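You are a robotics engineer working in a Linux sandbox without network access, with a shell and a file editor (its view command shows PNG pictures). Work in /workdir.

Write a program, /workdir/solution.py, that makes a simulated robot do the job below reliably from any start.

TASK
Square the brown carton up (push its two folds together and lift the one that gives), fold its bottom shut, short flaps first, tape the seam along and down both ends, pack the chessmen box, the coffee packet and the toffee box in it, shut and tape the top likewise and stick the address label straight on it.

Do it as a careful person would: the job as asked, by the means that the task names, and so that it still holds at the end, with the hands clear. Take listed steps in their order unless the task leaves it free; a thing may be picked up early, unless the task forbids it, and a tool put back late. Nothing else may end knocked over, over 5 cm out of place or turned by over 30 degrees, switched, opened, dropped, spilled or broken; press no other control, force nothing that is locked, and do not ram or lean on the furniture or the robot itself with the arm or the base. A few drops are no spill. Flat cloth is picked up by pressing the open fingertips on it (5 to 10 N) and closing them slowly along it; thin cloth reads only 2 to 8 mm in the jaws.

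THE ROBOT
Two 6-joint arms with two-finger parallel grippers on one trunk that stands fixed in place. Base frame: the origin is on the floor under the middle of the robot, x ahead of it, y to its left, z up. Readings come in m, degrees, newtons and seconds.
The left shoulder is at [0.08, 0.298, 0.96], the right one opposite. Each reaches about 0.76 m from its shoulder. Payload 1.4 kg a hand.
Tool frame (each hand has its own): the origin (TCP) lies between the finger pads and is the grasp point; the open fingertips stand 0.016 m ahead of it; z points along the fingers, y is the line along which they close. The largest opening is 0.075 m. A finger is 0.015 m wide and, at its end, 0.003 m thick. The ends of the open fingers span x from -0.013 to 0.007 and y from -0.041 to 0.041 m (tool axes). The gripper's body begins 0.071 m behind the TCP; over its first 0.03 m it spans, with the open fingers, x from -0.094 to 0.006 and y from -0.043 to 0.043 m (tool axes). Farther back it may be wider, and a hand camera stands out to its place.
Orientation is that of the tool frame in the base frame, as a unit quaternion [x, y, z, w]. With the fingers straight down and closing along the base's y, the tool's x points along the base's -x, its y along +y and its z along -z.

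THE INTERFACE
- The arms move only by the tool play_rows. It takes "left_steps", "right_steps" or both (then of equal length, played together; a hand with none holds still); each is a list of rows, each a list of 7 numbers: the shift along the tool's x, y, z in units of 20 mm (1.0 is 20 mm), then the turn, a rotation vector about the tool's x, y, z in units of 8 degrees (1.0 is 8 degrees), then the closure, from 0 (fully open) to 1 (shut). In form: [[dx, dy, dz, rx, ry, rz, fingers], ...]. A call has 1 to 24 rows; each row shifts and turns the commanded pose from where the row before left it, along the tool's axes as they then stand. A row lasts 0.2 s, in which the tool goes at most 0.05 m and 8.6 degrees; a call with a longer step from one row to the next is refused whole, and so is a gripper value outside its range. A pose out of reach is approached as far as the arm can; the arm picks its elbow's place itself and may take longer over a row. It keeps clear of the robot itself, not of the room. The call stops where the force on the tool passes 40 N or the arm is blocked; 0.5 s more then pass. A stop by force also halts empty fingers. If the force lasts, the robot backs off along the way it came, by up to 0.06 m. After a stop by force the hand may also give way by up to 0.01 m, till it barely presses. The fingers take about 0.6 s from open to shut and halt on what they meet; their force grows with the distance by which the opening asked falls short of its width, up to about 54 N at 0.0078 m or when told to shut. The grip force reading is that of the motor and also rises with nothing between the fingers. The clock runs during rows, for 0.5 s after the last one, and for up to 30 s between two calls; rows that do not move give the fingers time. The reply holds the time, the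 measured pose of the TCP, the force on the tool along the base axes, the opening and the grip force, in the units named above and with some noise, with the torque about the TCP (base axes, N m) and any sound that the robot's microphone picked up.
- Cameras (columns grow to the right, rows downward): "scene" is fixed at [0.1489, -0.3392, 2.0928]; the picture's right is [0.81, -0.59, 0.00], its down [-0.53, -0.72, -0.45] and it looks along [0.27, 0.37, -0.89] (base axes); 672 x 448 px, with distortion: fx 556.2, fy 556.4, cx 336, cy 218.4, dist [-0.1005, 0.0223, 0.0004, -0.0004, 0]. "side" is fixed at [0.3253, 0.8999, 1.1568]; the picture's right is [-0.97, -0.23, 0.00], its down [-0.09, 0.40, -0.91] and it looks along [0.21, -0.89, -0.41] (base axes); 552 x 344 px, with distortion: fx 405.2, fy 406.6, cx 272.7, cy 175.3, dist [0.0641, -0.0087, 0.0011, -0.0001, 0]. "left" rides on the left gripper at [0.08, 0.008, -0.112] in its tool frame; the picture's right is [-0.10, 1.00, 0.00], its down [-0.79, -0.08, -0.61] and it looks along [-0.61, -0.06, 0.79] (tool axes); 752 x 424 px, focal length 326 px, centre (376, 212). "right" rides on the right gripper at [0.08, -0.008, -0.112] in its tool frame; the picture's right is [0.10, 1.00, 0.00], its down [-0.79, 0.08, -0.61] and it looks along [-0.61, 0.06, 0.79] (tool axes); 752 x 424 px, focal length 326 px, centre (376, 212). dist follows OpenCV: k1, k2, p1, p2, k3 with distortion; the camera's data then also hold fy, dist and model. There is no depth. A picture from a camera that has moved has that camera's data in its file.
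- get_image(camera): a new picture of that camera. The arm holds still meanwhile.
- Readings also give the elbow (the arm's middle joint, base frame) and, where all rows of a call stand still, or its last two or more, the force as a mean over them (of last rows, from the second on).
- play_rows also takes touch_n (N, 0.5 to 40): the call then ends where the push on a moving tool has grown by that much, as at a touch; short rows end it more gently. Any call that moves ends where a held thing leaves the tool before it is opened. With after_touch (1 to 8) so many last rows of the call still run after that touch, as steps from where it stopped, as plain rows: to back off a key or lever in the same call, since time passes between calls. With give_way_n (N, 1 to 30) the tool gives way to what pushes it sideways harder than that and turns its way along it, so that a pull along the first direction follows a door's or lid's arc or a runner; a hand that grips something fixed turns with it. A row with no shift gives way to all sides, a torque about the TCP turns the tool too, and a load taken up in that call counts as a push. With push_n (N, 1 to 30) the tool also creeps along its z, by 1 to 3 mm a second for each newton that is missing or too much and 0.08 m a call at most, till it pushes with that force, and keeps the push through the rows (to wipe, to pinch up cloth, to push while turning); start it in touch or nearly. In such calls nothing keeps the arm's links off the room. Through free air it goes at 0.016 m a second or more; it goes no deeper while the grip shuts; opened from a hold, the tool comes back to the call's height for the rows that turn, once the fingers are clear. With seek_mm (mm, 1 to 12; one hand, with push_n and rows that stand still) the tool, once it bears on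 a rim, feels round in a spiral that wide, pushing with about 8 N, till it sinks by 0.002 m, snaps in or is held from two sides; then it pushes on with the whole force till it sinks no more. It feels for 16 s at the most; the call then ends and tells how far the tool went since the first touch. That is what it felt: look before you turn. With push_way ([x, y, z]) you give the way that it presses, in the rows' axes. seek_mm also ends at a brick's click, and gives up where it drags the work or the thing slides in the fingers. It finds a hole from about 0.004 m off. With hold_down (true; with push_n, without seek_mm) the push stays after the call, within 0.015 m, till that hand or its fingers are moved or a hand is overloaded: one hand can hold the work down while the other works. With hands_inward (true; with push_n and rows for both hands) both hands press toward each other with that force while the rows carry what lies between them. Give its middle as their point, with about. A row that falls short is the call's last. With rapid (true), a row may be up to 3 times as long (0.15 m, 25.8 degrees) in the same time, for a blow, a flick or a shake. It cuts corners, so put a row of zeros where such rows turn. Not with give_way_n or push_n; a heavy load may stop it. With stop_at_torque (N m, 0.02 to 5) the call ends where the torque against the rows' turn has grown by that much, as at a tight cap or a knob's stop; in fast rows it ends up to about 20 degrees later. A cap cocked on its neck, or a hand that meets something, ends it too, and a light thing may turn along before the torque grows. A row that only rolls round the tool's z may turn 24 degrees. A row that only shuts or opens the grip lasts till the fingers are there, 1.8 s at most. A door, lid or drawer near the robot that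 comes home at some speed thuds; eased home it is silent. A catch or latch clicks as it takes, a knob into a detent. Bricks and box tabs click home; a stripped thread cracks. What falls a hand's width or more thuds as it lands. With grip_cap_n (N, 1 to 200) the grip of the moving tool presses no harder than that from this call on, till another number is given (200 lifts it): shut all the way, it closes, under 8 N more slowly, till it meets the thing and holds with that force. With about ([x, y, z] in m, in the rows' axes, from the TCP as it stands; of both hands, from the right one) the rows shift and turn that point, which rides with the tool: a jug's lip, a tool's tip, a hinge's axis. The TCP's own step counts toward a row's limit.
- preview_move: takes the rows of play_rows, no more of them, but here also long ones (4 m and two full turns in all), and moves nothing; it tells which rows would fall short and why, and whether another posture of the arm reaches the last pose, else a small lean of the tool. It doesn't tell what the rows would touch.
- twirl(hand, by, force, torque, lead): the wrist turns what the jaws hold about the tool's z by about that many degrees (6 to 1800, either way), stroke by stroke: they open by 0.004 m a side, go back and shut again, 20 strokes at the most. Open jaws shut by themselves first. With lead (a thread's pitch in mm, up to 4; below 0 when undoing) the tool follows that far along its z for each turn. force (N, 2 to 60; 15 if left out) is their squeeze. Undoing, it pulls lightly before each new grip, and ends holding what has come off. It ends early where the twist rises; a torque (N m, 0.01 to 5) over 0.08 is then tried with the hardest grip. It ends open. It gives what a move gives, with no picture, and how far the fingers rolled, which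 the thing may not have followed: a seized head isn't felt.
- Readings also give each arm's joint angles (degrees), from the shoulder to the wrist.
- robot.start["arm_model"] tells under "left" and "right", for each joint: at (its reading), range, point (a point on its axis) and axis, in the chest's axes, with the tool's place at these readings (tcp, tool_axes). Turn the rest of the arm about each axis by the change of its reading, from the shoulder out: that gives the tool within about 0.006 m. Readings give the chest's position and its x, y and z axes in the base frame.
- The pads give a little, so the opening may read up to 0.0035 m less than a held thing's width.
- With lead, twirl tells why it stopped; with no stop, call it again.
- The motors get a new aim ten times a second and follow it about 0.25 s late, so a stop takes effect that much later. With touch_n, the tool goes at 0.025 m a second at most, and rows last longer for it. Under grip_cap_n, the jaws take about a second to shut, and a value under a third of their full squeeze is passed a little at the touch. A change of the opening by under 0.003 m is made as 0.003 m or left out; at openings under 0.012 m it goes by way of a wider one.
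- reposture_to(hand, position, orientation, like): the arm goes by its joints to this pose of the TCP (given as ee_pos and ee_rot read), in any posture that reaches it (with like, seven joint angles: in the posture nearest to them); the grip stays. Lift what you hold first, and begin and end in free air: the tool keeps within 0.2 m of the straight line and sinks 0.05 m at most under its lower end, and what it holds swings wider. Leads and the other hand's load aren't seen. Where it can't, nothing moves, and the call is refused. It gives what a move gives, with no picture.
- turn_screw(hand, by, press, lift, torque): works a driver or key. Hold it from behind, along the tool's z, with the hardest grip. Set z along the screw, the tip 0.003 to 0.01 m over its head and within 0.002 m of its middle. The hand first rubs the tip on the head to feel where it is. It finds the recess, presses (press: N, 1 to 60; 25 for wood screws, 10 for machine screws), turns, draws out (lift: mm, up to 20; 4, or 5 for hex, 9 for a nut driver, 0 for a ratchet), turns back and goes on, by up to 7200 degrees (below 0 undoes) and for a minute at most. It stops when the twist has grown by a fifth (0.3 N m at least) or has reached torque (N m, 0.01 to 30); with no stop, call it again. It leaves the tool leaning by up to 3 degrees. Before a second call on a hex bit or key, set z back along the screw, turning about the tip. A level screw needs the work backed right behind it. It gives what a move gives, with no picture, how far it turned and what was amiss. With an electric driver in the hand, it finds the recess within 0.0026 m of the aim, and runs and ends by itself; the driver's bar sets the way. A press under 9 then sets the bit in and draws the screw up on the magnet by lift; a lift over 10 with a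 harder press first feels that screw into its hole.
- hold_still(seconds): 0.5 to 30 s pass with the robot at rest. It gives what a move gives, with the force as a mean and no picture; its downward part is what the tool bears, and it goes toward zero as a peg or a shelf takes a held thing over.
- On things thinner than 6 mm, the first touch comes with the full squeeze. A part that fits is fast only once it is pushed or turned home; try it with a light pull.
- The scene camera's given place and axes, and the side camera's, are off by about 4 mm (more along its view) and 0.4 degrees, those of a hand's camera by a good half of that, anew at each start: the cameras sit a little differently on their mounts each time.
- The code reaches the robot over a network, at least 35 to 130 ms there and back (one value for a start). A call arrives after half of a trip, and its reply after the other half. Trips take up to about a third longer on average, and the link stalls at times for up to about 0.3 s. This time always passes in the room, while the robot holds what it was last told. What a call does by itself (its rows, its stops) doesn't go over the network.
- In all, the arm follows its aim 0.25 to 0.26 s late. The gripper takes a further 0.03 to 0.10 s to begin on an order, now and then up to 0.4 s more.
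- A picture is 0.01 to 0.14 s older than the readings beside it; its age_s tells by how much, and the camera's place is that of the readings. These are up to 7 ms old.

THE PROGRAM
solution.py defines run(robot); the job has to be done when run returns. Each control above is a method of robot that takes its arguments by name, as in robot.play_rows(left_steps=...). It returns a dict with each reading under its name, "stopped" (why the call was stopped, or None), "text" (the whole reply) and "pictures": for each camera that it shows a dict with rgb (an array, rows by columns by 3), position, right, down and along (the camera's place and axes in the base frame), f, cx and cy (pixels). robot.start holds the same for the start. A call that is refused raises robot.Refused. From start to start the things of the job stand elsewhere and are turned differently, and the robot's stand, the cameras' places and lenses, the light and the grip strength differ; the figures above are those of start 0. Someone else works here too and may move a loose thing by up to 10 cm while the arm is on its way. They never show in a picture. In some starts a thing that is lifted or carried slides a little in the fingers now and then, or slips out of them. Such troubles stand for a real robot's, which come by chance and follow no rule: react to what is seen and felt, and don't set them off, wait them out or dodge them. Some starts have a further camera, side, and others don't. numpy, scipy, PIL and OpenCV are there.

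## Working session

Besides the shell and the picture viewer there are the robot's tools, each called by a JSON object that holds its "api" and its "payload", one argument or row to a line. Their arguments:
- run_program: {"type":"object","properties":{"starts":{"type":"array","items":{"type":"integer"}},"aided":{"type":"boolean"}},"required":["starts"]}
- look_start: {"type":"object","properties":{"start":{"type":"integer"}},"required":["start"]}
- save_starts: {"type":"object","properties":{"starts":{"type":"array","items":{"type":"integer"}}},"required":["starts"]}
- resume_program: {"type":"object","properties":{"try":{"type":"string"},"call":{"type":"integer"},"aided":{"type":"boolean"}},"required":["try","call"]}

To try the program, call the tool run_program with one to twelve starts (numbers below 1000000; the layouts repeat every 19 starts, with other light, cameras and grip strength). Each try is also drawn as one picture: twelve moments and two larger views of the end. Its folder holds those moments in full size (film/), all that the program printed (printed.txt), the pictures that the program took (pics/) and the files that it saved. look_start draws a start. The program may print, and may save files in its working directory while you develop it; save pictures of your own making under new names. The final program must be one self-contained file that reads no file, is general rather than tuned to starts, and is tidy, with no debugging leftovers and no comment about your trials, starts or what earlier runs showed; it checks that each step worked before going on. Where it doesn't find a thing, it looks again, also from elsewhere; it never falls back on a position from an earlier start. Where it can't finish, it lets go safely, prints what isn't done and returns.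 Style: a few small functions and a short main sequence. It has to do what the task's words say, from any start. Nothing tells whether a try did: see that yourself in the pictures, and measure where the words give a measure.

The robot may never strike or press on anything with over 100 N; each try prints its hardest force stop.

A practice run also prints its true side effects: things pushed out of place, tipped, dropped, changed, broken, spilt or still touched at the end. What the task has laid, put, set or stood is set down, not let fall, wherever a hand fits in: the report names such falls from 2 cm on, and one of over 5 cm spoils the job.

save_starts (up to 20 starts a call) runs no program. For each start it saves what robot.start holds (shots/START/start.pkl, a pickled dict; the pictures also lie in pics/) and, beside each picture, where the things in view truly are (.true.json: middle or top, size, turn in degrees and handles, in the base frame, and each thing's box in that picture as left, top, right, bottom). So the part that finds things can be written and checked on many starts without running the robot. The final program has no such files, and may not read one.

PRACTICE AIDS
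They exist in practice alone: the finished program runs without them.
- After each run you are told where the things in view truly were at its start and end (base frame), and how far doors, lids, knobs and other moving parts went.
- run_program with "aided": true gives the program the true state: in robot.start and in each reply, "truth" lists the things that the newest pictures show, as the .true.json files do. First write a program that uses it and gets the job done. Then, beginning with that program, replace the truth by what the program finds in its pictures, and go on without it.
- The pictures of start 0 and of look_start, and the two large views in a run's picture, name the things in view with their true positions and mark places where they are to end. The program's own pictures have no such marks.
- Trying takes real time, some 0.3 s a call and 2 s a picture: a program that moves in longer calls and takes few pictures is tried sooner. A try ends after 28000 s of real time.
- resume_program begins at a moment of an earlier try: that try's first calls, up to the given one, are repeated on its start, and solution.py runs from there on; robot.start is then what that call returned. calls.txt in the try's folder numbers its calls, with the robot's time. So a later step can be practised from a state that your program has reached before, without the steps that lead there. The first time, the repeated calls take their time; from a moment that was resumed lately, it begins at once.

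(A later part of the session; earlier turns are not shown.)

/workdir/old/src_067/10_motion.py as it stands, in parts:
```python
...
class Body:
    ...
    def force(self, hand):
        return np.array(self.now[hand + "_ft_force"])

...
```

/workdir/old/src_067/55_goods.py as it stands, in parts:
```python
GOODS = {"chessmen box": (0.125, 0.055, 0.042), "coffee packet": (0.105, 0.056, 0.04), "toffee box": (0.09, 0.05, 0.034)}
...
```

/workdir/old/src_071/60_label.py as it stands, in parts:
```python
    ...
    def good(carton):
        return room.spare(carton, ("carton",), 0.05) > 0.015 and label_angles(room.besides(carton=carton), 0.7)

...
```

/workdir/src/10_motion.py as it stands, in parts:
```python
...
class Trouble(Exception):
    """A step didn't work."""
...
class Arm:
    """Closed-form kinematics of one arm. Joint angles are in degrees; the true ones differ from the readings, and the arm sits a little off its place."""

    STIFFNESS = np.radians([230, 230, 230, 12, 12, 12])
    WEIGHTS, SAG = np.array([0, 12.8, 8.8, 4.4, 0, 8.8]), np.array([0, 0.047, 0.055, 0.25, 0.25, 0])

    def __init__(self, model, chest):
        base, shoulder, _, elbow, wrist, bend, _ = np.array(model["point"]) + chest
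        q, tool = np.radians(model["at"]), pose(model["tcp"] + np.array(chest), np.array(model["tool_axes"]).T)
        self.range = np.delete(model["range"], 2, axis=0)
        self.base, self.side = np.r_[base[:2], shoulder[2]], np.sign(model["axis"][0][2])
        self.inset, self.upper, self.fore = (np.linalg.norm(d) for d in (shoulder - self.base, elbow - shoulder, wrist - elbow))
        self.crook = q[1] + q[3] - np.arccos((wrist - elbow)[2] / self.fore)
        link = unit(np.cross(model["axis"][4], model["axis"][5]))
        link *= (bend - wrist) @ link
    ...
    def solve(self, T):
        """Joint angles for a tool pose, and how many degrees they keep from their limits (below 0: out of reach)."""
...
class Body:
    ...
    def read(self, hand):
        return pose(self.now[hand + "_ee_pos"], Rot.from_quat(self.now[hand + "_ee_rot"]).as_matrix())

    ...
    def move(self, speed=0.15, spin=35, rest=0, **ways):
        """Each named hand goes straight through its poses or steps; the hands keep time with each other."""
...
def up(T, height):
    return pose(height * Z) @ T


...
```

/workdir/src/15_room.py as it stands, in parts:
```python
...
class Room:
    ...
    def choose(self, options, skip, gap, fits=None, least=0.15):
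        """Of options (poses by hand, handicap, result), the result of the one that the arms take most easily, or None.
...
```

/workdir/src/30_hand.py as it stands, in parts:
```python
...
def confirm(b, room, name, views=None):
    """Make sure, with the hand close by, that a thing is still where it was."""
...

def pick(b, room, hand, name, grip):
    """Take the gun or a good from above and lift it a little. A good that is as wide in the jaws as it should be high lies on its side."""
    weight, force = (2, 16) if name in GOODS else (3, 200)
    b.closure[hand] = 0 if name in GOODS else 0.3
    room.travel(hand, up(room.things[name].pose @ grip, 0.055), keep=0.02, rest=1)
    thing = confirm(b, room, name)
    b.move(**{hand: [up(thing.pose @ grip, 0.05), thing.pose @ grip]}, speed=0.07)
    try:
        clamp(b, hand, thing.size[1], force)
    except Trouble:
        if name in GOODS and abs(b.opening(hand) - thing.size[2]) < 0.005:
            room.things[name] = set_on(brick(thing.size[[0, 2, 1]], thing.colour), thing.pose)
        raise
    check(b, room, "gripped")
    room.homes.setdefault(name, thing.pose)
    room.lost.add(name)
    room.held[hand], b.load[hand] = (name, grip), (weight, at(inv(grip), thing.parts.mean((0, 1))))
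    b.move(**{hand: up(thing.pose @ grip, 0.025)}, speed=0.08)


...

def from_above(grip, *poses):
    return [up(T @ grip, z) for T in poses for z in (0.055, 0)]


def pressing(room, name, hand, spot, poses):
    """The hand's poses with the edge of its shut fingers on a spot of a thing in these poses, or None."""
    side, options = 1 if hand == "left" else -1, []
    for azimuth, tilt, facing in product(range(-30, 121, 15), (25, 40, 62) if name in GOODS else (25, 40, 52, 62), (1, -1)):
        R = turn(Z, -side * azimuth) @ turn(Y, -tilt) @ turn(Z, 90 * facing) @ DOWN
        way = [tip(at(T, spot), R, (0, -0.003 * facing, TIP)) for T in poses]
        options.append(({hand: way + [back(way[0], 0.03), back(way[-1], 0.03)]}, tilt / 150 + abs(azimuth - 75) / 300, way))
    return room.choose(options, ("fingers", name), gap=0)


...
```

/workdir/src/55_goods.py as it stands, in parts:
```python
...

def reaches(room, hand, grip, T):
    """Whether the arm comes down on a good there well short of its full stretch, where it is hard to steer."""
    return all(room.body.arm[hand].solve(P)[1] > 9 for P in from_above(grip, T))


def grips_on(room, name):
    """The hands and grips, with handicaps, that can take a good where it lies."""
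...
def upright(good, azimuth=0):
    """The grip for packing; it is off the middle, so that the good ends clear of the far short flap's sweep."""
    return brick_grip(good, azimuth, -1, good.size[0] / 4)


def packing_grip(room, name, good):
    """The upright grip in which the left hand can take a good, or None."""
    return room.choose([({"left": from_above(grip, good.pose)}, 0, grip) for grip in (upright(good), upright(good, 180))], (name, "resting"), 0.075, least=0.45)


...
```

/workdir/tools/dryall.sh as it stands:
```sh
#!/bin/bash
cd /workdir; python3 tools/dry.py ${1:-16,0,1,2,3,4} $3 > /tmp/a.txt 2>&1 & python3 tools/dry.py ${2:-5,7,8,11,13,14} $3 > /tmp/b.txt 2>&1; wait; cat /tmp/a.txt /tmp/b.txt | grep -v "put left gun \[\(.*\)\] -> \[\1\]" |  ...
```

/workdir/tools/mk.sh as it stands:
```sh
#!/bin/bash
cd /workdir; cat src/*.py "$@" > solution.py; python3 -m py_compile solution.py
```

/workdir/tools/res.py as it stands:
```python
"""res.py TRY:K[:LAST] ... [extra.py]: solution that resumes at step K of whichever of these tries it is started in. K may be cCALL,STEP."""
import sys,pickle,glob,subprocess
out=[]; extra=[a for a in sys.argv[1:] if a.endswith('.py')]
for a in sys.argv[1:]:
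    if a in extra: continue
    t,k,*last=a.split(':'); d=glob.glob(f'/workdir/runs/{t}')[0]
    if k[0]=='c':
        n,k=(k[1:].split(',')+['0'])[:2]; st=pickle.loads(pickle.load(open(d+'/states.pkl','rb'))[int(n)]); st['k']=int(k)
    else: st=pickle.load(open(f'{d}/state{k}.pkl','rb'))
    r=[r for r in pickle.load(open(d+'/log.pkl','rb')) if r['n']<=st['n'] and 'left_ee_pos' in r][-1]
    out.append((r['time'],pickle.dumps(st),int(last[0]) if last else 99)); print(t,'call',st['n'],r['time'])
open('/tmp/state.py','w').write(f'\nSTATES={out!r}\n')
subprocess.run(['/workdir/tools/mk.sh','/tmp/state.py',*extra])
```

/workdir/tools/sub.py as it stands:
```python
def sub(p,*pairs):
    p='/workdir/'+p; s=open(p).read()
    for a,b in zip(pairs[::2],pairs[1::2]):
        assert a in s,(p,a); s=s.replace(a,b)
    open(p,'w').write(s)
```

View /workdir/v/a.png

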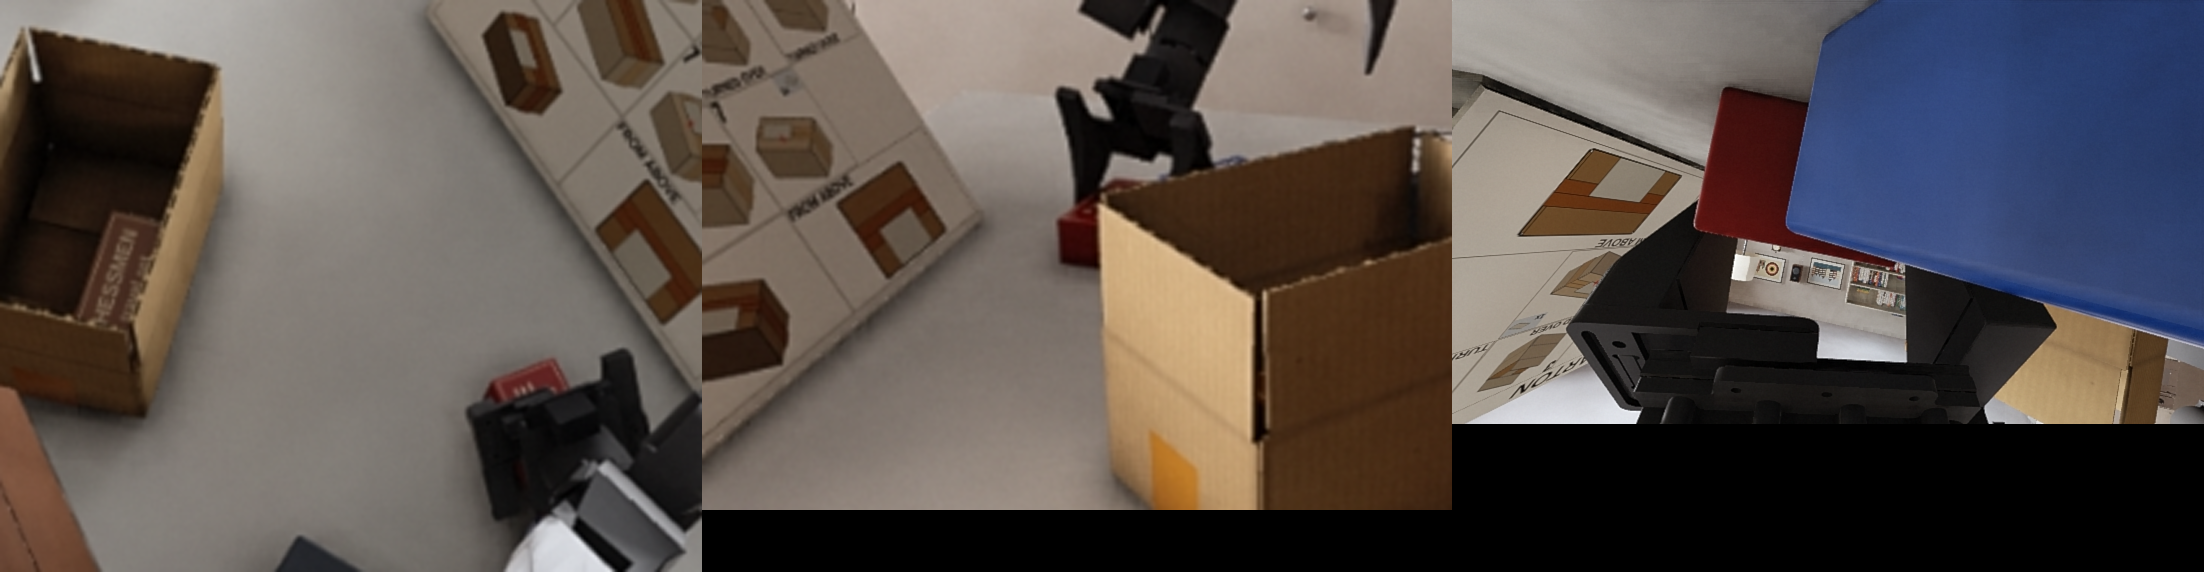

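```bash
cd /workdir; python3 - <<'EOF'
exec(open('tools/sub.py').read())
sub('src/55_goods.py','''    """Whether the arm comes down on a good there well short of its full stretch, where it is hard to steer."""
    return all(room.body.arm[hand].solve(P)[1] > 9 for P in from_above(grip, T))
''','''    """Whether the arm comes down on a good there with a bent elbow; near full stretch its friction reads as a large force."""
    return all(q[2] > 48 and margin > 3 for q, margin in map(room.body.arm[hand].solve, from_above(grip, T)))
''','''    return room.choose([({"left": from_above(grip, good.pose)}, 0, grip) for grip in (upright(good), upright(good, 180))], (name, "resting"), 0.075, least=0.45)
''','''    grips = [grip for grip in (upright(good), upright(good, 180)) if reaches(room, "left", grip, good.pose)]
    return room.choose([({"left": from_above(grip, good.pose)}, 0, grip) for grip in grips], (name, "resting"), 0.075, least=0.3)
''')
EOF
time bash tools/dryall.sh 95,103,104,105,106,107,108,115,116,117 118,119,120,121,128,129,130,131,132 10 | sed 's/work \[[^;]*;lying[^;]*;packing[^;]*;//; s/5 shut and tape [^;]*;//; s/drag left right carton[^;]*;//; s/low way[^;]*;//g; s/2 lay the carton [0-9]*s ;//'
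```

```text
## 95;     L chess [.64 -.04] -> [.5 .1] 40 (.7, .71); drag right coffee [.63 -.2 ] -25 -> [.63 -.24] -25; R coffee [.63 -.24] -> [.38 .04] 20 (.81, .38); L toffee [.68 .19] -> [.54 .16] 40 (.38, .25);
## 103; R chess [.68 -.23] -> [.64 -.36] 30 (.47, .98);   R chess [.64 -.36] -> [.42 .02] 20 (.94, .38); R coffee [.53 -.28] -> [.4 . ] 20 (1.0, .23); drag left toffee [.67 .06] -86 -> [.62 .1 ] -86; drag left toffee [.62 .1 ] -86 -> [.58 .1 ] -86; L toffee [.58 .1 ] -> [.5 .04] -100 (.41, .18);
## 104; R chess [.55 -.14] -> [.56 -.16] -60 (.91, .37);   R chess [.56 -.16] -> [.44 -.04] 20 (1.0, .27); R coffee [.46 -.29] -> [.42 -.06] 20 (1.0, .25); R toffee [.57 .02] -> [.5 .04] 80 (.38, .18);
## 105;   L toffee [.6 -.02] -> [.6 .04] -30 (.34, .15);    drag left chess [.6 .18] -97 -> [.58 .18] -97; L chess [.58 .18] -> [.52 .16] -100 (.91, .37); R coffee [.33 -.22] -> [.3 . ] 80 (1.0, .24); L toffee [.6 .04] -> [.44 .1 ] 0 (.41, .24);
## 106; drag left toffee [.75 .07] -10 -> [.73 .07] -10;   drag right chess [.77 -.1 ] -77 -> [.74 -.09] -77; drag right chess [.74 -.09] -77 -> [.71 -.07] -77; drag right chess [.71 -.07] -77 -> [.66 -.04] -77; drag right chess [.66 -.04] -77 -> [.61 -.01] -77; L chess [.61 -.01] -> [.5 .08] 40 (.47, 1.06); 8 pack the chess 12s ; drag right coffee [.63 -.19] -90 -> [.59 -.29] -90; R coffee [.59 -.29] -> [.42 . ] 20 (.78, .65); drag left toffee [.73 .07] -10 -> [.68 .04] -10; L toffee [.68 .04] -> [.52 .1 ] 40 (.38, .68);
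## 107;   R chess [.58 -.14] -> [.48 .08] 60 (.94, .27); drag right coffee [.7 -.19] 79 -> [.66 -.19] 79; drag right coffee [.66 -.19] 79 -> [.62 -.19] 79; R coffee [.62 -.19] -> [.5 .08] 80 (.43, .59); drag right toffee [.7 -.08] -10 -> [.6 -.08] -10; R toffee [.6 -.08] -> [.38 .02] 0 (.41, .26);
## 108; R chess [.43 . ] -> [.44 -.28] 0 (.91, .51);    R chess [.44 -.28] -> [.36 .06] 0 (1.0, .21); R coffee [.56 -.12] -> [.46 .02] 40 (.95, .18); R toffee [.44 -.17] -> [.42 -.04] 60 (.82, .09);
## 115; R chess [.37 -.13] -> [.28 -.16] 0 (1.0, .07); L toffee [.54 .03] -> [.32 .4 ] 30 (.47, .44);    R chess [.28 -.16] -> [.28 -.06] 0 (1.0, .06); R coffee [.6 -.16] -> [.46 -.02] -100 (.65, .5); L toffee [.32 .4 ] -> [.48 .12] 40 (.27, .28);
## 116;   R chess [.54 -.16] -> [.44 -.02] 60 (1.0, .16); R coffee [.62 -.36] -> [.36 -.02] 0 (.87, .34); drag left toffee [.59 .12] 84 -> [.57 .12] 84; L toffee [.57 .12] -> [.52 .12] 60 (.38, .4);
## 117; R chess [.49 -.12] -> [.56 -.36] 0 (1.0, .21);   R chess [.56 -.36] -> [.44 -.04] 20 (1.0, .28); R coffee [.55 -.25] -> [.42 -.06] 20 (1.0, .22);
## 118; R chess [.47 -.14] -> [.56 -.16] 30 (1.0, .14); L toffee [.55 -.04] -> [.52 .44] 0 (.38, .5);    R chess [.56 -.16] -> [.44 -.04] 20 (1.0, .16); R coffee [.45 -.26] -> [.4 -.06] -120 (1.0, .16); L toffee [.52 .44] -> [.54 .16] 60 (.67, .26);
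## 119;   R chess [.57 -.13] -> [.4 .06] 0 (1.0, .25); R coffee [.33 -.34] -> [.36 .04] 0 (1.0, .23); drag left toffee [.54 . ] 24 -> [.5 . ] 24; 10 pack the toffe 2s room=0(l stow:100/pick:54) ;
## 120; R chess [.51 -.07] -> [.56 -.12] 180 (1.0, .19);   R chess [.56 -.12] -> [.44 .02] -160 (1.0, .19); R coffee [.55 -.24] -> [.36 . ] 0 (.95, .27); L toffee [.6 .24] -> [.54 .18] 60 (.38, .4);
## 121;   R chess [.51 -.3 ] -> [.28 -.06] 0 (1.0, .21); R coffee [.6 -.11] -> [.44 -.02] 20 (.81, .27); R toffee [.47 -.13] -> [.42 -.02] 20 (.82, .11);
## 128; R chess [.47 -.15] -> [.56 -.2 ] -60 (1.0, .1); L toffee [.51 .02] -> [.52 .44] 0 (.55, .3);    R chess [.56 -.2 ] -> [.44 -.04] -100 (1.0, .17); R coffee [.48 -.32] -> [.4 -.04] 40 (1.0, .18); L toffee [.52 .44] -> [.52 .14] 60 (.67, .28);
## 129; R chess [.56 -.09] -> [.56 -.12] 30 (1.0, .08);   R chess [.56 -.12] -> [.44 -.04] 20 (1.0, .15); drag right coffee [.73 -.14] -33 -> [.68 -.16] -33; R coffee [.68 -.16] -> [.44 -.04] 20 (.78, .75); L toffee [.62 .15] -> [.52 .1 ] 40 (.38, .19);
## 130; R toffee [.6 .01] -> [.64 -.2 ] 60 (.38, .26);   R chess [.52 -.23] -> [.4 -.06] -120 (1.0, .16); R coffee [.65 -.32] -> [.42 -.06] 20 (.81, .35); R toffee [.64 -.2 ] -> [.44 . ] 60 (.38, .29);
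## 131; L toffee [.61 .24] -> [.6 .36] -30 (.47, .15);   L chess [.57 -.09] -> [.48 .04] -100 (.92, .65); R coffee [.53 -.28] -> [.38 .06] 20 (1.0, .28); L toffee [.6 .36] -> [.54 .2 ] 60 (.47, .28);
## 132;     L chess [.67 .15] -> [.52 .12] 40 (.94, .25); drag right coffee [.68 -.07] -97 -> [.64 -.05] -97; drag right coffee [.64 -.05] -97 -> [.6 -.03] -97; R coffee [.6 -.03] -> [.52 .08] -140 (.37, .57); R toffee [.59 -.14] -> [.46 .04] 60 (.55, .19);
real	4m30.125s
user	8m8.851s
sys	0m0.981s
```

```bash
cd /workdir; python3 - <<'EOF'
exec(open('tools/sub.py').read())
sub('src/55_goods.py','''def reaches(room, hand, grip, T):
    """Whether the arm comes down on a good there with a bent elbow; near full stretch its friction reads as a large force."""
    return all(q[2] > 48 and margin > 3 for q, margin in map(room.body.arm[hand].solve, from_above(grip, T)))


''','')
sub('src/30_hand.py','''def pick(b, room, hand, name, grip):''','''def from_above(grip, *poses):
    return [up(T @ grip, z) for T in poses for z in (0.055, 0)]


def reaches(room, hand, grip, T, slack=None):
    """Whether the arm comes down on a good there with its elbow bent; near full stretch its friction reads as a large force."""
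    arm = room.body.arm[hand]
    return all(q[2] > 33 + (arm.slack if slack is None else slack) and margin > 3 for q, margin in map(arm.solve, from_above(grip, T)))


def pick(b, room, hand, name, grip):''','''    thing = confirm(b, room, name)
    b.move(**{hand: [up(thing.pose @ grip, 0.05)''','''    thing = confirm(b, room, name)
    if name in GOODS and not reaches(room, hand, grip, thing.pose, 0):
        b.arm[hand].slack += 9
        raise Trouble(f"the {name} is harder to reach than it seemed")
    b.move(**{hand: [up(thing.pose @ grip, 0.05)''','''def from_above(grip, *poses):
    return [up(T @ grip, z) for T in poses for z in (0.055, 0)]


def pressing''','''def pressing''')
sub('src/10_motion.py','''np.array([0, 0.047, 0.055, 0.25, 0.25, 0])
''','''np.array([0, 0.047, 0.055, 0.25, 0.25, 0])
    slack = 4
''')
EOF
grep -n "margin > 3" src/*.py | cut -c1-150
time bash tools/dryall.sh 95,103,104,105,106,107,116 118,119,128,129,132 10 | sed 's/work \[[^;]*;lying[^;]*;packing[^;]*;//; s/5 shut and tape [^;]*;//; s/drag left right carton[^;]*;//; s/low way[^;]*;//g; s/2 lay the carton [0-9]*s ;//'
```

```text
src/15_room.py:195:        if margin > 3 and free(branch[-1], q):
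src/30_hand.py:53:    return all(q[2] > 33 + (arm.slack if slack is None else slack) and margin > 3 for q, margin in map(arm.solve, from_above(grip, T

## 95; R coffee [.63 -.2 ] -> [.6 -.2] -30 (.51, .81);      L chess [.64 -.04] -> [.44 .06] 20 (.64, .31); R coffee [.6 -.2] -> [.44 .06] 20 (.95, .69); L toffee [.68 .19] -> [.54 .16] 40 (.41, .22);
## 103;   R chess [.68 -.23] -> [.52 .1 ] 60 (.47, .68); R coffee [.53 -.28] -> [.4 .02] 0 (1.0, .23); drag left toffee [.67 .06] -86 -> [.62 .07] -86; drag left toffee [.62 .07] -86 -> [.58 .09] -86; L toffee [.58 .09] -> [.54 .1 ] -100 (.41, .14);
## 104; R chess [.55 -.14] -> [.56 -.2 ] -90 (1.0, .05); R toffee [.57 .02] -> [.56 -.36] 60 (.22, .34);    R chess [.56 -.2 ] -> [.42 -.06] -120 (1.0, .18); R coffee [.46 -.29] -> [.44 -.06] 20 (1.0, .25); R toffee [.56 -.36] -> [.42 -.06] 60 (.67, .22);
## 105;   L toffee [.6 -.02] -> [.6 .04] -30 (.34, .15);    L chess [.6 .18] -> [.54 .18] -120 (.91, .4); R coffee [.33 -.22] -> [.3 . ] 80 (1.0, .24); L toffee [.6 .04] -> [.46 .12] 0 (.47, .21);
## 106; drag left toffee [.75 .07] -10 -> [.73 .07] -10;   drag right chess [.77 -.1 ] -77 -> [.74 -.09] -77; drag right chess [.74 -.09] -77 -> [.71 -.07] -77; drag right chess [.71 -.07] -77 -> [.66 -.05] -77; drag right chess [.66 -.05] -77 -> [.6 .01] -77; L chess [.6 .01] -> [.52 .08] 40 (.92, .71); 8 pack the chess 13s ; drag right coffee [.63 -.19] -90 -> [.61 -.19] -90; R coffee [.61 -.19] -> [.46 .02] -120 (.34, .6); drag left toffee [.73 .07] -10 -> [.61 .05] -10; L toffee [.61 .05] -> [.52 .08] 40 (.41, .21);
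## 107;   R chess [.58 -.14] -> [.5 .1] 80 (.94, .25); drag right coffee [.7 -.19] 79 -> [.66 -.19] 79; drag right coffee [.66 -.19] 79 -> [.62 -.19] 79; R coffee [.62 -.19] -> [.52 .08] 80 (.43, .58); drag right toffee [.7 -.08] -10 -> [.62 -.08] -10; R toffee [.62 -.08] -> [.4 .02] 0 (.41, .26);
## 116; L toffee [.59 .12] -> [.28 .4 ] 90 (.38, .59);    R chess [.54 -.16] -> [.46 -.02] 60 (1.0, .13); R coffee [.62 -.36] -> [.36 -.02] 0 (.87, .34);
## 118; R chess [.47 -.14] -> [.56 -.16] 30 (1.0, .14); R toffee [.55 -.04] -> [.6 -.28] -90 (.38, .49);    R chess [.56 -.16] -> [.44 -.06] 20 (1.0, .16); 8 pack the chess 3s arms=22(pack:136/stow:96) ; R coffee [.45 -.26] -> [.42 -.06] -120 (1.0, .16); R toffee [.6 -.28] -> [.46 -.02] -100 (.38, .52);
## 119; R toffee [.54 . ] -> [.52 -.24] 30 (.55, .6);    R chess [.57 -.13] -> [.4 .04] 0 (1.0, .25); R coffee [.33 -.34] -> [.36 .04] 0 (1.0, .23); R toffee [.52 -.24] -> [.36 .06] 20 (.82, .22);
## 128; R chess [.47 -.15] -> [.56 -.2 ] -60 (1.0, .1); L toffee [.51 .02] -> [.56 .4 ] 0 (.55, .28);    R chess [.56 -.2 ] -> [.44 -.06] -100 (1.0, .16); R coffee [.48 -.32] -> [.38 -.06] 40 (1.0, .17); L toffee [.56 .4 ] -> [.52 .16] 60 (.35, .27);
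## 129; R chess [.56 -.09] -> [.56 -.12] 30 (1.0, .08);   R chess [.56 -.12] -> [.44 -.06] 20 (1.0, .14); drag right coffee [.73 -.14] -33 -> [.7 -.17] -33; R coffee [.7 -.17] -> [.44 -.06] 20 (.78, .76); L toffee [.62 .15] -> [.54 .1 ] 40 (.38, .18);
## 132;     L chess [.67 .15] -> [.54 .1 ] 40 (.94, .24); drag right coffee [.68 -.07] -97 -> [.64 -.05] -97; R coffee [.64 -.05] -> [.5 .12] -100 (.34, .59); R toffee [.59 -.14] -> [.48 .04] 60 (.55, .19);
real	3m25.430s
user	5m33.850s
sys	0m0.757s
```

```bash
cd /workdir; python3 tools/res.py 111_start170:9:9
```

```text
111_start170 call 386 664.5
```

{"api": "resume_program", "payload": {
  "try": "111_start170",
  "call": 386,
  "aided": true
}}

```text
start 170: the program ran to its end; ended at 763 s after 80 calls; force stops 0; side effects: none; picture: runs/114_start170/film.png
truly, at the start (base frame, m): brown carton middle [0.437, 0.249, 0.742], turned -103.0 degrees; chessmen box middle [0.671, 0.142, 0.761], turned 169.0 degrees; brown carton inside top [0.393, 0.259, 0.818], turned -103.0 degrees; coffee packet middle [0.688, -0.078, 0.76], turned 83.0 degrees; toffee box middle [0.59, -0.15, 0.757], turned -128.0 degrees; address label middle [0.387, -0.135, 0.815], turned -58.0 degrees; brown carton front bottom flap middle [0.35, 0.269, 0.742], turned to 0.0 degrees (shut 90.0, open 0.0); brown carton left bottom flap middle [0.362, 0.302, 0.748], turned to 0.0 degrees (shut 90.0, open 0.0); brown carton back bottom flap middle [0.316, 0.123, 0.751], turned to 0.0 degrees (shut 90.0, open 0.0); brown carton left wall middle [0.445, 0.283, 0.748], turned to 2.0 degrees (shut 90.0, open 0.0); brown carton right bottom flap middle [0.312, 0.087, 0.744], turned to -0.0 degrees (shut 90.0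, open 0.0); brown carton back wall middle [0.403, 0.103, 0.751], turned to 178.0 degrees (shut 90.0, open 0.0); brown carton right wall middle [0.395, 0.068, 0.744], turned to 2.0 degrees (shut 90.0, open 0.0); brown carton left top flap middle [0.527, 0.264, 0.748], turned to 0.0 degrees (shut 90.0, open 0.0); brown carton front top flap middle [0.523, 0.229, 0.742], turned to 0.0 degrees (shut 90.0, open 0.0); brown carton back top flap middle [0.489, 0.083, 0.751], turned to 0.0 degrees (shut 90.0, open 0.0)
truly, at the end (base frame, m): brown carton middle [0.443, 0.2, 0.792], turned -130.0 degrees; chessmen box middle [0.4, 0.201, 0.768], turned 45.0 degrees; brown carton inside top [0.384, 0.25, 0.748], turned -130.0 degrees; coffee packet middle [0.348, 0.246, 0.767], turned 48.0 degrees; toffee box middle [0.59, -0.15, 0.757], turned -128.0 degrees; address label middle [0.387, -0.135, 0.815], turned -58.0 degrees; brown carton front top flap middle [0.442, 0.201, 0.881], turned to 1.4 degrees (shut 90.0, open 0.0); brown carton back top flap middle [0.321, 0.295, 0.881], turned to -1.5 degrees (shut 90.0, open 0.0); brown carton left top flap middle [0.454, 0.332, 0.877], turned to 1.2 degrees (shut 90.0, open 0.0); brown carton right top flap middle [0.31, 0.162, 0.877], turned to -0.0 degrees (shut 90.0, open 0.0); brown carton back wall middle [0.322, 0.295, 0.792], turned to 92.6 degrees (shut 90.0, open 0.0); brown carton left wall middle [0.455, 0.333, 0.792], turned to 87.4 degrees (shut 90.0, open 0.0); brown carton right wall middle [0.309, 0.162, 0.792], turned to 87.4 degrees (shut 90.0, open 0.0); brown carton front bottom flap middle [0.414, 0.225, 0.742], turned to 90.2 degrees (shut 90.0, open 0.0); brown carton back bottom flap middle [0.351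, 0.27, 0.742], turned to 90.2 degrees (shut 90.0, open 0.0); brown carton left bottom flap middle [0.431, 0.302, 0.746], turned to 89.9 degrees (shut 90.0, open 0.0)
truly, parts that move: brown carton front bottom flap turns from 90 (shut) to 0 (open) degrees: 0 at the start, 0 to 90.2 on the way, 90.2 at the end; brown carton left bottom flap turns from 90 (shut) to 0 (open) degrees: 0 at the start, 0 to 89.9 on the way, 89.9 at the end; brown carton back bottom flap turns from 90 (shut) to 0 (open) degrees: 0 at the start, 0 to 90.2 on the way, 90.2 at the end; brown carton left wall turns from 90 (shut) to 0 (open) degrees: 2 at the start, 2 to 87.4 on the way, 87.4 at the end; brown carton right bottom flap turns from 90 (shut) to 0 (open) degrees: -0 at the start, -0 to 89.9 on the way, 89.9 at the end; brown carton back wall turns from 90 (shut) to 0 (open) degrees: 178 at the start, 92.6 to 178 on the way, 92.6 at the end; brown carton right wall turns from 90 (shut) to 0 (open) degrees: 2 at the start, 2 to 87.4 on the way, 87.4 at the end; brown carton left top flap turns from 90 (shut) to 0 (open) degrees: 0 at the start, 0 to 1.2 on the way, 1.2 at the end
```

```bash
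cd /workdir; cut -c1-160 runs/114_start170/printed.txt | head -40
```

```text
== 9 pack the coffee packet #386 t=664 cpu=0
  see #393 carton met=0.91/2 [0.381 0.246 0.794] yaw=48.8 z=1.00 a=92 un=[90 90 90 90] ov=[3 4 3 0] err=[-5  3  1] 0.7 a-1
  see #393 coffee met=1.03/1 [ 0.68  -0.075  0.76 ] yaw=-97 err=[-8  3  0] -0.4
  see #398 coffee met=0.93/1 [ 0.677 -0.075  0.76 ] yaw=-97 err=[-11   3   0] 0.3
 dragged #400 [0.386 0.243 0.793] yaw=48.1 z=1.00 a=93 un=[90 90 90 90] ov=[1 1 1 0] | r [ -7   5 -10] 2d F=[ 4 -3 14] o=0.0 
  see #405 coffee met=1.01/5 [ 0.643 -0.042  0.76 ] yaw=-96 err=[-10   2   0] 0.1
  see #412 coffee met=0.71/1 [ 0.655 -0.036  0.76 ] yaw=-95 err=[2 8 0] 1.0
Trouble: the coffee packet is harder to reach than it seemed
   at pack/shift/pick #412 [75.0, 75.0] snap
  see #418 carton met=0.90/1 [0.381 0.246 0.794] yaw=48.9 z=1.00 a=92 un=[90 90 90 90] ov=[3 4 3 0] err=[-5  3  1] 0.8 a-1
  see #423 coffee met=1.00/1 [ 0.646 -0.04   0.76 ] yaw=-96 err=[-7  4  0] 0.4
 dragged #425 [0.386 0.243 0.793] yaw=48.1 z=1.00 a=93 un=[90 90 90 90] ov=[1 1 1 0] | r [-9  3 -9] 2d F=[ 6  0 13] o=0.0 
  see #430 coffee met=1.02/5 [ 0.608 -0.014  0.76 ] yaw=-95 err=[-9  3  0] 0.1
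  see #437 coffee met=0.85/1 [ 0.61  -0.011  0.76 ] yaw=-94 err=[-7  6  0] 1.4
 gripped #439  | r [ 1 -1  1] 1d F=[5 1 1] o=59.2 
 put #442  | r [ 5  7 11] 2d F=[-7 -5  6] o=55.9 
  see #448 coffee met=1.01/1 [0.528 0.105 0.76 ] yaw=-99 err=[-8  4  0] 1.2
 gripped #456  | l [-1  0  0] 0d F=[4 0 0] o=55.6 
  see #462 carton met=0.79/1 [0.381 0.246 0.794] yaw=48.7 z=1.00 a=92 un=[90 90 90 90] ov=[3 4 3 0] err=[-5  4  1] 0.6 a-1
 down #464 [0.384 0.246 0.793] yaw=49.3 z=1.00 a=93 un=[90 90 90 90] ov=[ 1  1 -2  0] | l [-2  0  2] 1d F=[ 4  0 -1] o=55.6 
    inside ches [-23 -36 -25] y-0 t0 coff [-24  27 -23] y-0 t4
                                                                                                                                                                
```

```bash
cd /workdir; python3 tools/final.py; wc -l solution.py; python3 -m pyflakes solution.py 2>/dev/null | head; cp -r src old/src_115; cp solution.py old/final_115.py; grep -c "dbg\|truth" solution.py
```

```text
used once: ['run']
undefined: set() []
unused in plan_places {'b'}
2055 lines; longest 195 ; over 150: 38 ; prints: ['print(T, *spans)) ', 'print("Trouble:", ', 'print("Trouble:", ', 'print("Not done:",']
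2055 solution.py
0
```

{"api": "run_program", "payload": {
  "starts": [171,175,176,179,180,181,182,202,203,204,207,208]
}}

```text
start 171: the program ran to its end; ended at 1064 s after 631 calls; force stops 0; side effects: none; picture: runs/115_start171/film.png
truly, at the start (base frame, m): brown carton middle [0.493, 0.303, 0.742], turned -106.0 degrees; chessmen box middle [0.646, -0.042, 0.761], turned -18.0 degrees; brown carton inside top [0.451, 0.316, 0.818], turned -106.0 degrees; coffee packet middle [0.642, -0.204, 0.76], turned 158.0 degrees; toffee box middle [0.681, 0.185, 0.757], turned -172.0 degrees; address label middle [0.438, -0.089, 0.815], turned -84.0 degrees; brown carton back bottom flap middle [0.366, 0.184, 0.751], turned to 0.0 degrees (shut 90.0, open 0.0); brown carton front bottom flap middle [0.408, 0.328, 0.742], turned to 0.0 degrees (shut 90.0, open 0.0); brown carton left bottom flap middle [0.421, 0.361, 0.748], turned to 0.0 degrees (shut 90.0, open 0.0); brown carton back wall middle [0.452, 0.159, 0.751], turned to 178.0 degrees (shut 90.0, open 0.0); brown carton right wall middle [0.442, 0.125, 0.744], turned to 2.0 degrees (shut 90.0, open 0.0); brown carton left wall middle [0.503, 0.337, 0.748], turned to 2.0 degrees (shut 90.0, open 0.0); brown carton back top flap middle [0.537, 0.135, 0.751], turned to 0.0 degrees (shut 90.0, open 0.0); brown carton front top flap middle [0.579, 0.279, 0.742], turned to 0.0 degrees (shut 90.0, open 0.0); brown carton left top flap middle [0.585, 0.313, 0.748], turned to 0.0 degrees (shut 90.0, open 0.0); label feeder middle [0.464, -0.086, 0.777], turned -84.0 degrees
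truly, at the end (base frame, m): brown carton middle [0.456, 0.068, 0.792], turned -133.0 degrees; address label middle [0.415, 0.098, 0.845], turned -43.0 degrees; brown carton back top flap middle [0.37, 0.145, 0.843], turned to 90.3 degrees (shut 90.0, open 0.0); brown carton left top flap middle [0.45, 0.173, 0.838], turned to 91.5 degrees (shut 90.0, open 0.0); brown carton back wall middle [0.342, 0.171, 0.792], turned to 90.6 degrees (shut 90.0, open 0.0); brown carton left wall middle [0.475, 0.201, 0.792], turned to 89.4 degrees (shut 90.0, open 0.0); brown carton front top flap middle [0.428, 0.093, 0.843], turned to 90.3 degrees (shut 90.0, open 0.0); brown carton right top flap middle [0.349, 0.065, 0.839], turned to 90.0 degrees (shut 90.0, open 0.0); label feeder middle [0.464, -0.086, 0.777], turned -84.0 degrees; brown carton right wall middle [0.323, 0.037, 0.792], turned to 89.4 degrees (shut 90.0, open 0.0); red tape gun middle [0.498, 0.548, 0.769], turned 10.0 degrees
truly, parts that move: brown carton back bottom flap turns from 90 (shut) to 0 (open) degrees: 0 at the start, -11.5 to 90.3 on the way, 90 at the end; brown carton front bottom flap turns from 90 (shut) to 0 (open) degrees: 0 at the start, -0.6 to 90.6 on the way, 90 at the end; brown carton left bottom flap turns from 90 (shut) to 0 (open) degrees: 0 at the start, 0 to 150.1 on the way, 89.7 at the end; brown carton back wall turns from 90 (shut) to 0 (open) degrees: 178 at the start, 45 to 178 on the way, 90.6 at the end; brown carton right wall turns from 90 (shut) to 0 (open) degrees: 2 at the start, 2 to 135 on the way, 89.4 at the end; brown carton left wall turns from 90 (shut) to 0 (open) degrees: 2 at the start, 2 to 135 on the way, 89.4 at the end; brown carton back top flap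 turns from 90 (shut) to 0 (open) degrees: 0 at the start, -4 to 90.4 on the way, 90.3 at the end; brown carton front top flap turns from 90 (shut) to 0 (open) degrees: 0 at the start, -10.6 to 90.3 on the way, 90.3 at the end

start 175: the program ran to its end; ended at 1203 s after 749 calls; force stops 0; side effects: gift coffee was dropped, not set down; coffee packet was let fall 21 cm into its place; picture: runs/115_start175/film.png
truly, at the start (base frame, m): brown carton middle [0.325, 0.24, 0.742], turned -90.0 degrees; chessmen box middle [0.47, -0.14, 0.761], turned 0.0 degrees; brown carton inside top [0.28, 0.24, 0.818], turned -90.0 degrees; coffee packet middle [0.452, -0.257, 0.76], turned 89.0 degrees; toffee box middle [0.553, -0.035, 0.757], turned 98.0 degrees; address label middle [0.255, -0.205, 0.815], turned -90.0 degrees; brown carton left wall middle [0.325, 0.275, 0.748], turned to 2.0 degrees (shut 90.0, open 0.0); brown carton back wall middle [0.325, 0.09, 0.751], turned to 178.0 degrees (shut 90.0, open 0.0); brown carton front top flap middle [0.414, 0.24, 0.742], turned to 0.0 degrees (shut 90.0, open 0.0); brown carton left top flap middle [0.41, 0.275, 0.748], turned to 0.0 degrees (shut 90.0, open 0.0); brown carton back top flap middle [0.414, 0.09, 0.751], turned to 0.0 degrees (shut 90.0, open 0.0); brown carton front bottom flap middle [0.236, 0.24, 0.742], turned to 0.0 degrees (shut 90.0, open 0.0); brown carton left bottom flap middle [0.24, 0.275, 0.748], turned to 0.0 degrees (shut 90.0, open 0.0); brown carton back bottom flap middle [0.236, 0.09, 0.751], turned to 0.0 degrees (shut 90.0, open 0.0); brown carton right top flap middle [0.41, 0.055, 0.744], turned to -0.0 degrees (shut 90.0, open 0.0); label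 feeder middle [0.281, -0.205, 0.777], turned -90.0 degrees
truly, at the end (base frame, m): brown carton middle [0.435, 0.199, 0.792], turned -132.0 degrees; chessmen box middle [0.388, 0.209, 0.768], turned 49.0 degrees; brown carton inside top [0.378, 0.25, 0.748], turned -132.0 degrees; coffee packet middle [0.311, 0.249, 0.775], turned 49.0 degrees; toffee box middle [0.565, -0.16, 0.757], turned 90.0 degrees; address label middle [0.255, -0.205, 0.815], turned -90.0 degrees; brown carton back top flap middle [0.317, 0.296, 0.881], turned to 1.2 degrees (shut 90.0, open 0.0); brown carton left top flap middle [0.45, 0.331, 0.877], turned to 1.2 degrees (shut 90.0, open 0.0); brown carton right top flap middle [0.301, 0.165, 0.877], turned to 0.0 degrees (shut 90.0, open 0.0); brown carton back wall middle [0.317, 0.297, 0.792], turned to 92.6 degrees (shut 90.0, open 0.0); brown carton front top flap middle [0.435, 0.199, 0.881], turned to 0.6 degrees (shut 90.0, open 0.0); brown carton left wall middle [0.45, 0.331, 0.792], turned to 87.4 degrees (shut 90.0, open 0.0); brown carton back bottom flap middle [0.345, 0.271, 0.742], turned to 90.2 degrees (shut 90.0, open 0.0); brown carton right wall middle [0.301, 0.165, 0.792], turned to 87.4 degrees (shut 90.0, open 0.0); label feeder middle [0.281, -0.205, 0.777], turned -90.0 degrees; brown carton left bottom flap middle [0.426, 0.302, 0.746], turned to 89.9 degrees (shut 90.0, open 0.0)
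truly, parts that move: brown carton left wall turns from 90 (shut) to 0 (open) degrees: 2 at the start, 2 to 135 on the way, 87.4 at the end; brown carton back wall turns from 90 (shut) to 0 (open) degrees: 178 at the start, 45 to 178 on the way, 92.6 at the end; brown carton front top flap turns from 90 (shut) to 0 (open) degrees: 0 at the start, -1.7 to 10.8 on the way, 0.6 at the end; brown carton left top flap turns from 90 (shut) to 0 (open) degrees: 0 at the start, 0 to 1.9 on the way, 1.2 at the end; brown carton back top flap turns from 90 (shut) to 0 (open) degrees: 0 at the start, -3.8 to 5.2 on the way, 1.2 at the end; brown carton front bottom flap turns from 90 (shut) to 0 (open) degrees: 0 at the start, -0.5 to 90.3 on the way, 90.2 at the end; brown carton left bottom flap turns from 90 (shut) to 0 (open) degrees: 0 at the start, -0.1 to 148.4 on the way, 89.9 at the end; brown carton back bottom flap turns from 90 (shut) to 0 (open) degrees: 0 at the start, -11.4 to 90.3 on the way, 90.2 at the end
Trouble: the chessmen box has moved
Trouble: stopped in row 16 (left hand): the held thing left the tool; the commanded pose is now the measured one
Trouble: a pose is out of reach
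Trouble: the coffee packet isn't found
Trouble: the coffee packet isn't found
Trouble: the coffee packet isn't found
Trouble: the coffee packet isn't found
Trouble: the coffee packet isn't found
Not done: pack the coffee packet; pack the toffee box; shut and tape the top; stick the label on; put the tape gun back
Trouble: the coffee packet isn't found
Trouble: the coffee packet isn't found
Trouble: the coffee packet isn't found
Trouble: the coffee packet isn't found
Trouble: the coffee packet isn't found
Trouble: the coffee packet isn't found

start 176: the program ran to its end; ended at 1328 s after 761 calls; force stops 0; side effects: none; picture: runs/115_start176/film.png
truly, at the start (base frame, m): brown carton middle [0.331, 0.289, 0.742], turned -113.0 degrees; chessmen box middle [0.564, -0.134, 0.761], turned 157.0 degrees; brown carton inside top [0.29, 0.306, 0.818], turned -113.0 degrees; coffee packet middle [0.321, -0.343, 0.76], turned -177.0 degrees; toffee box middle [0.531, -0.004, 0.757], turned -156.0 degrees; address label middle [0.313, -0.091, 0.815], turned -98.0 degrees; brown carton left wall middle [0.344, 0.321, 0.748], turned to 2.0 degrees (shut 90.0, open 0.0); brown carton left bottom flap middle [0.266, 0.354, 0.748], turned to 0.0 degrees (shut 90.0, open 0.0); brown carton front bottom flap middle [0.249, 0.323, 0.742], turned to 0.0 degrees (shut 90.0, open 0.0); brown carton back wall middle [0.273, 0.151, 0.751], turned to 178.0 degrees (shut 90.0, open 0.0); brown carton back bottom flap middle [0.191, 0.185, 0.751], turned to 0.0 degrees (shut 90.0, open 0.0); brown carton left top flap middle [0.423, 0.288, 0.748], turned to 0.0 degrees (shut 90.0, open 0.0); brown carton front top flap middle [0.413, 0.254, 0.742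], turned to 0.0 degrees (shut 90.0, open 0.0); brown carton back top flap middle [0.354, 0.116, 0.751], turned to 0.0 degrees (shut 90.0, open 0.0); brown carton right wall middle [0.259, 0.118, 0.744], turned to 2.0 degrees (shut 90.0, open 0.0); brown carton right top flap middle [0.337, 0.085, 0.744], turned to -0.0 degrees (shut 90.0, open 0.0)
truly, at the end (base frame, m): brown carton middle [0.463, 0.088, 0.792], turned -134.0 degrees; address label middle [0.421, 0.118, 0.845], turned -40.0 degrees; brown carton back top flap middle [0.376, 0.164, 0.843], turned to 90.3 degrees (shut 90.0, open 0.0); brown carton back wall middle [0.348, 0.19, 0.792], turned to 92.4 degrees (shut 90.0, open 0.0); brown carton left top flap middle [0.458, 0.191, 0.837], turned to 93.5 degrees (shut 90.0, open 0.0); brown carton left wall middle [0.483, 0.22, 0.792], turned to 87.6 degrees (shut 90.0, open 0.0); red tape gun middle [0.367, 0.52, 0.769], turned 5.0 degrees; label feeder middle [0.358, -0.093, 0.777], turned -88.0 degrees; brown carton front top flap middle [0.436, 0.115, 0.843], turned to 90.3 degrees (shut 90.0, open 0.0); brown carton right top flap middle [0.354, 0.087, 0.839], turned to 90.0 degrees (shut 90.0, open 0.0); brown carton back bottom flap middle [0.376, 0.164, 0.742], turned to 90.0 degrees (shut 90.0, open 0.0); brown carton right wall middle [0.328, 0.058, 0.792], turned to 87.6 degrees (shut 90.0, open 0.0); leaflet middle [0.655, 0.276, 0.873], turned -88.0 degrees
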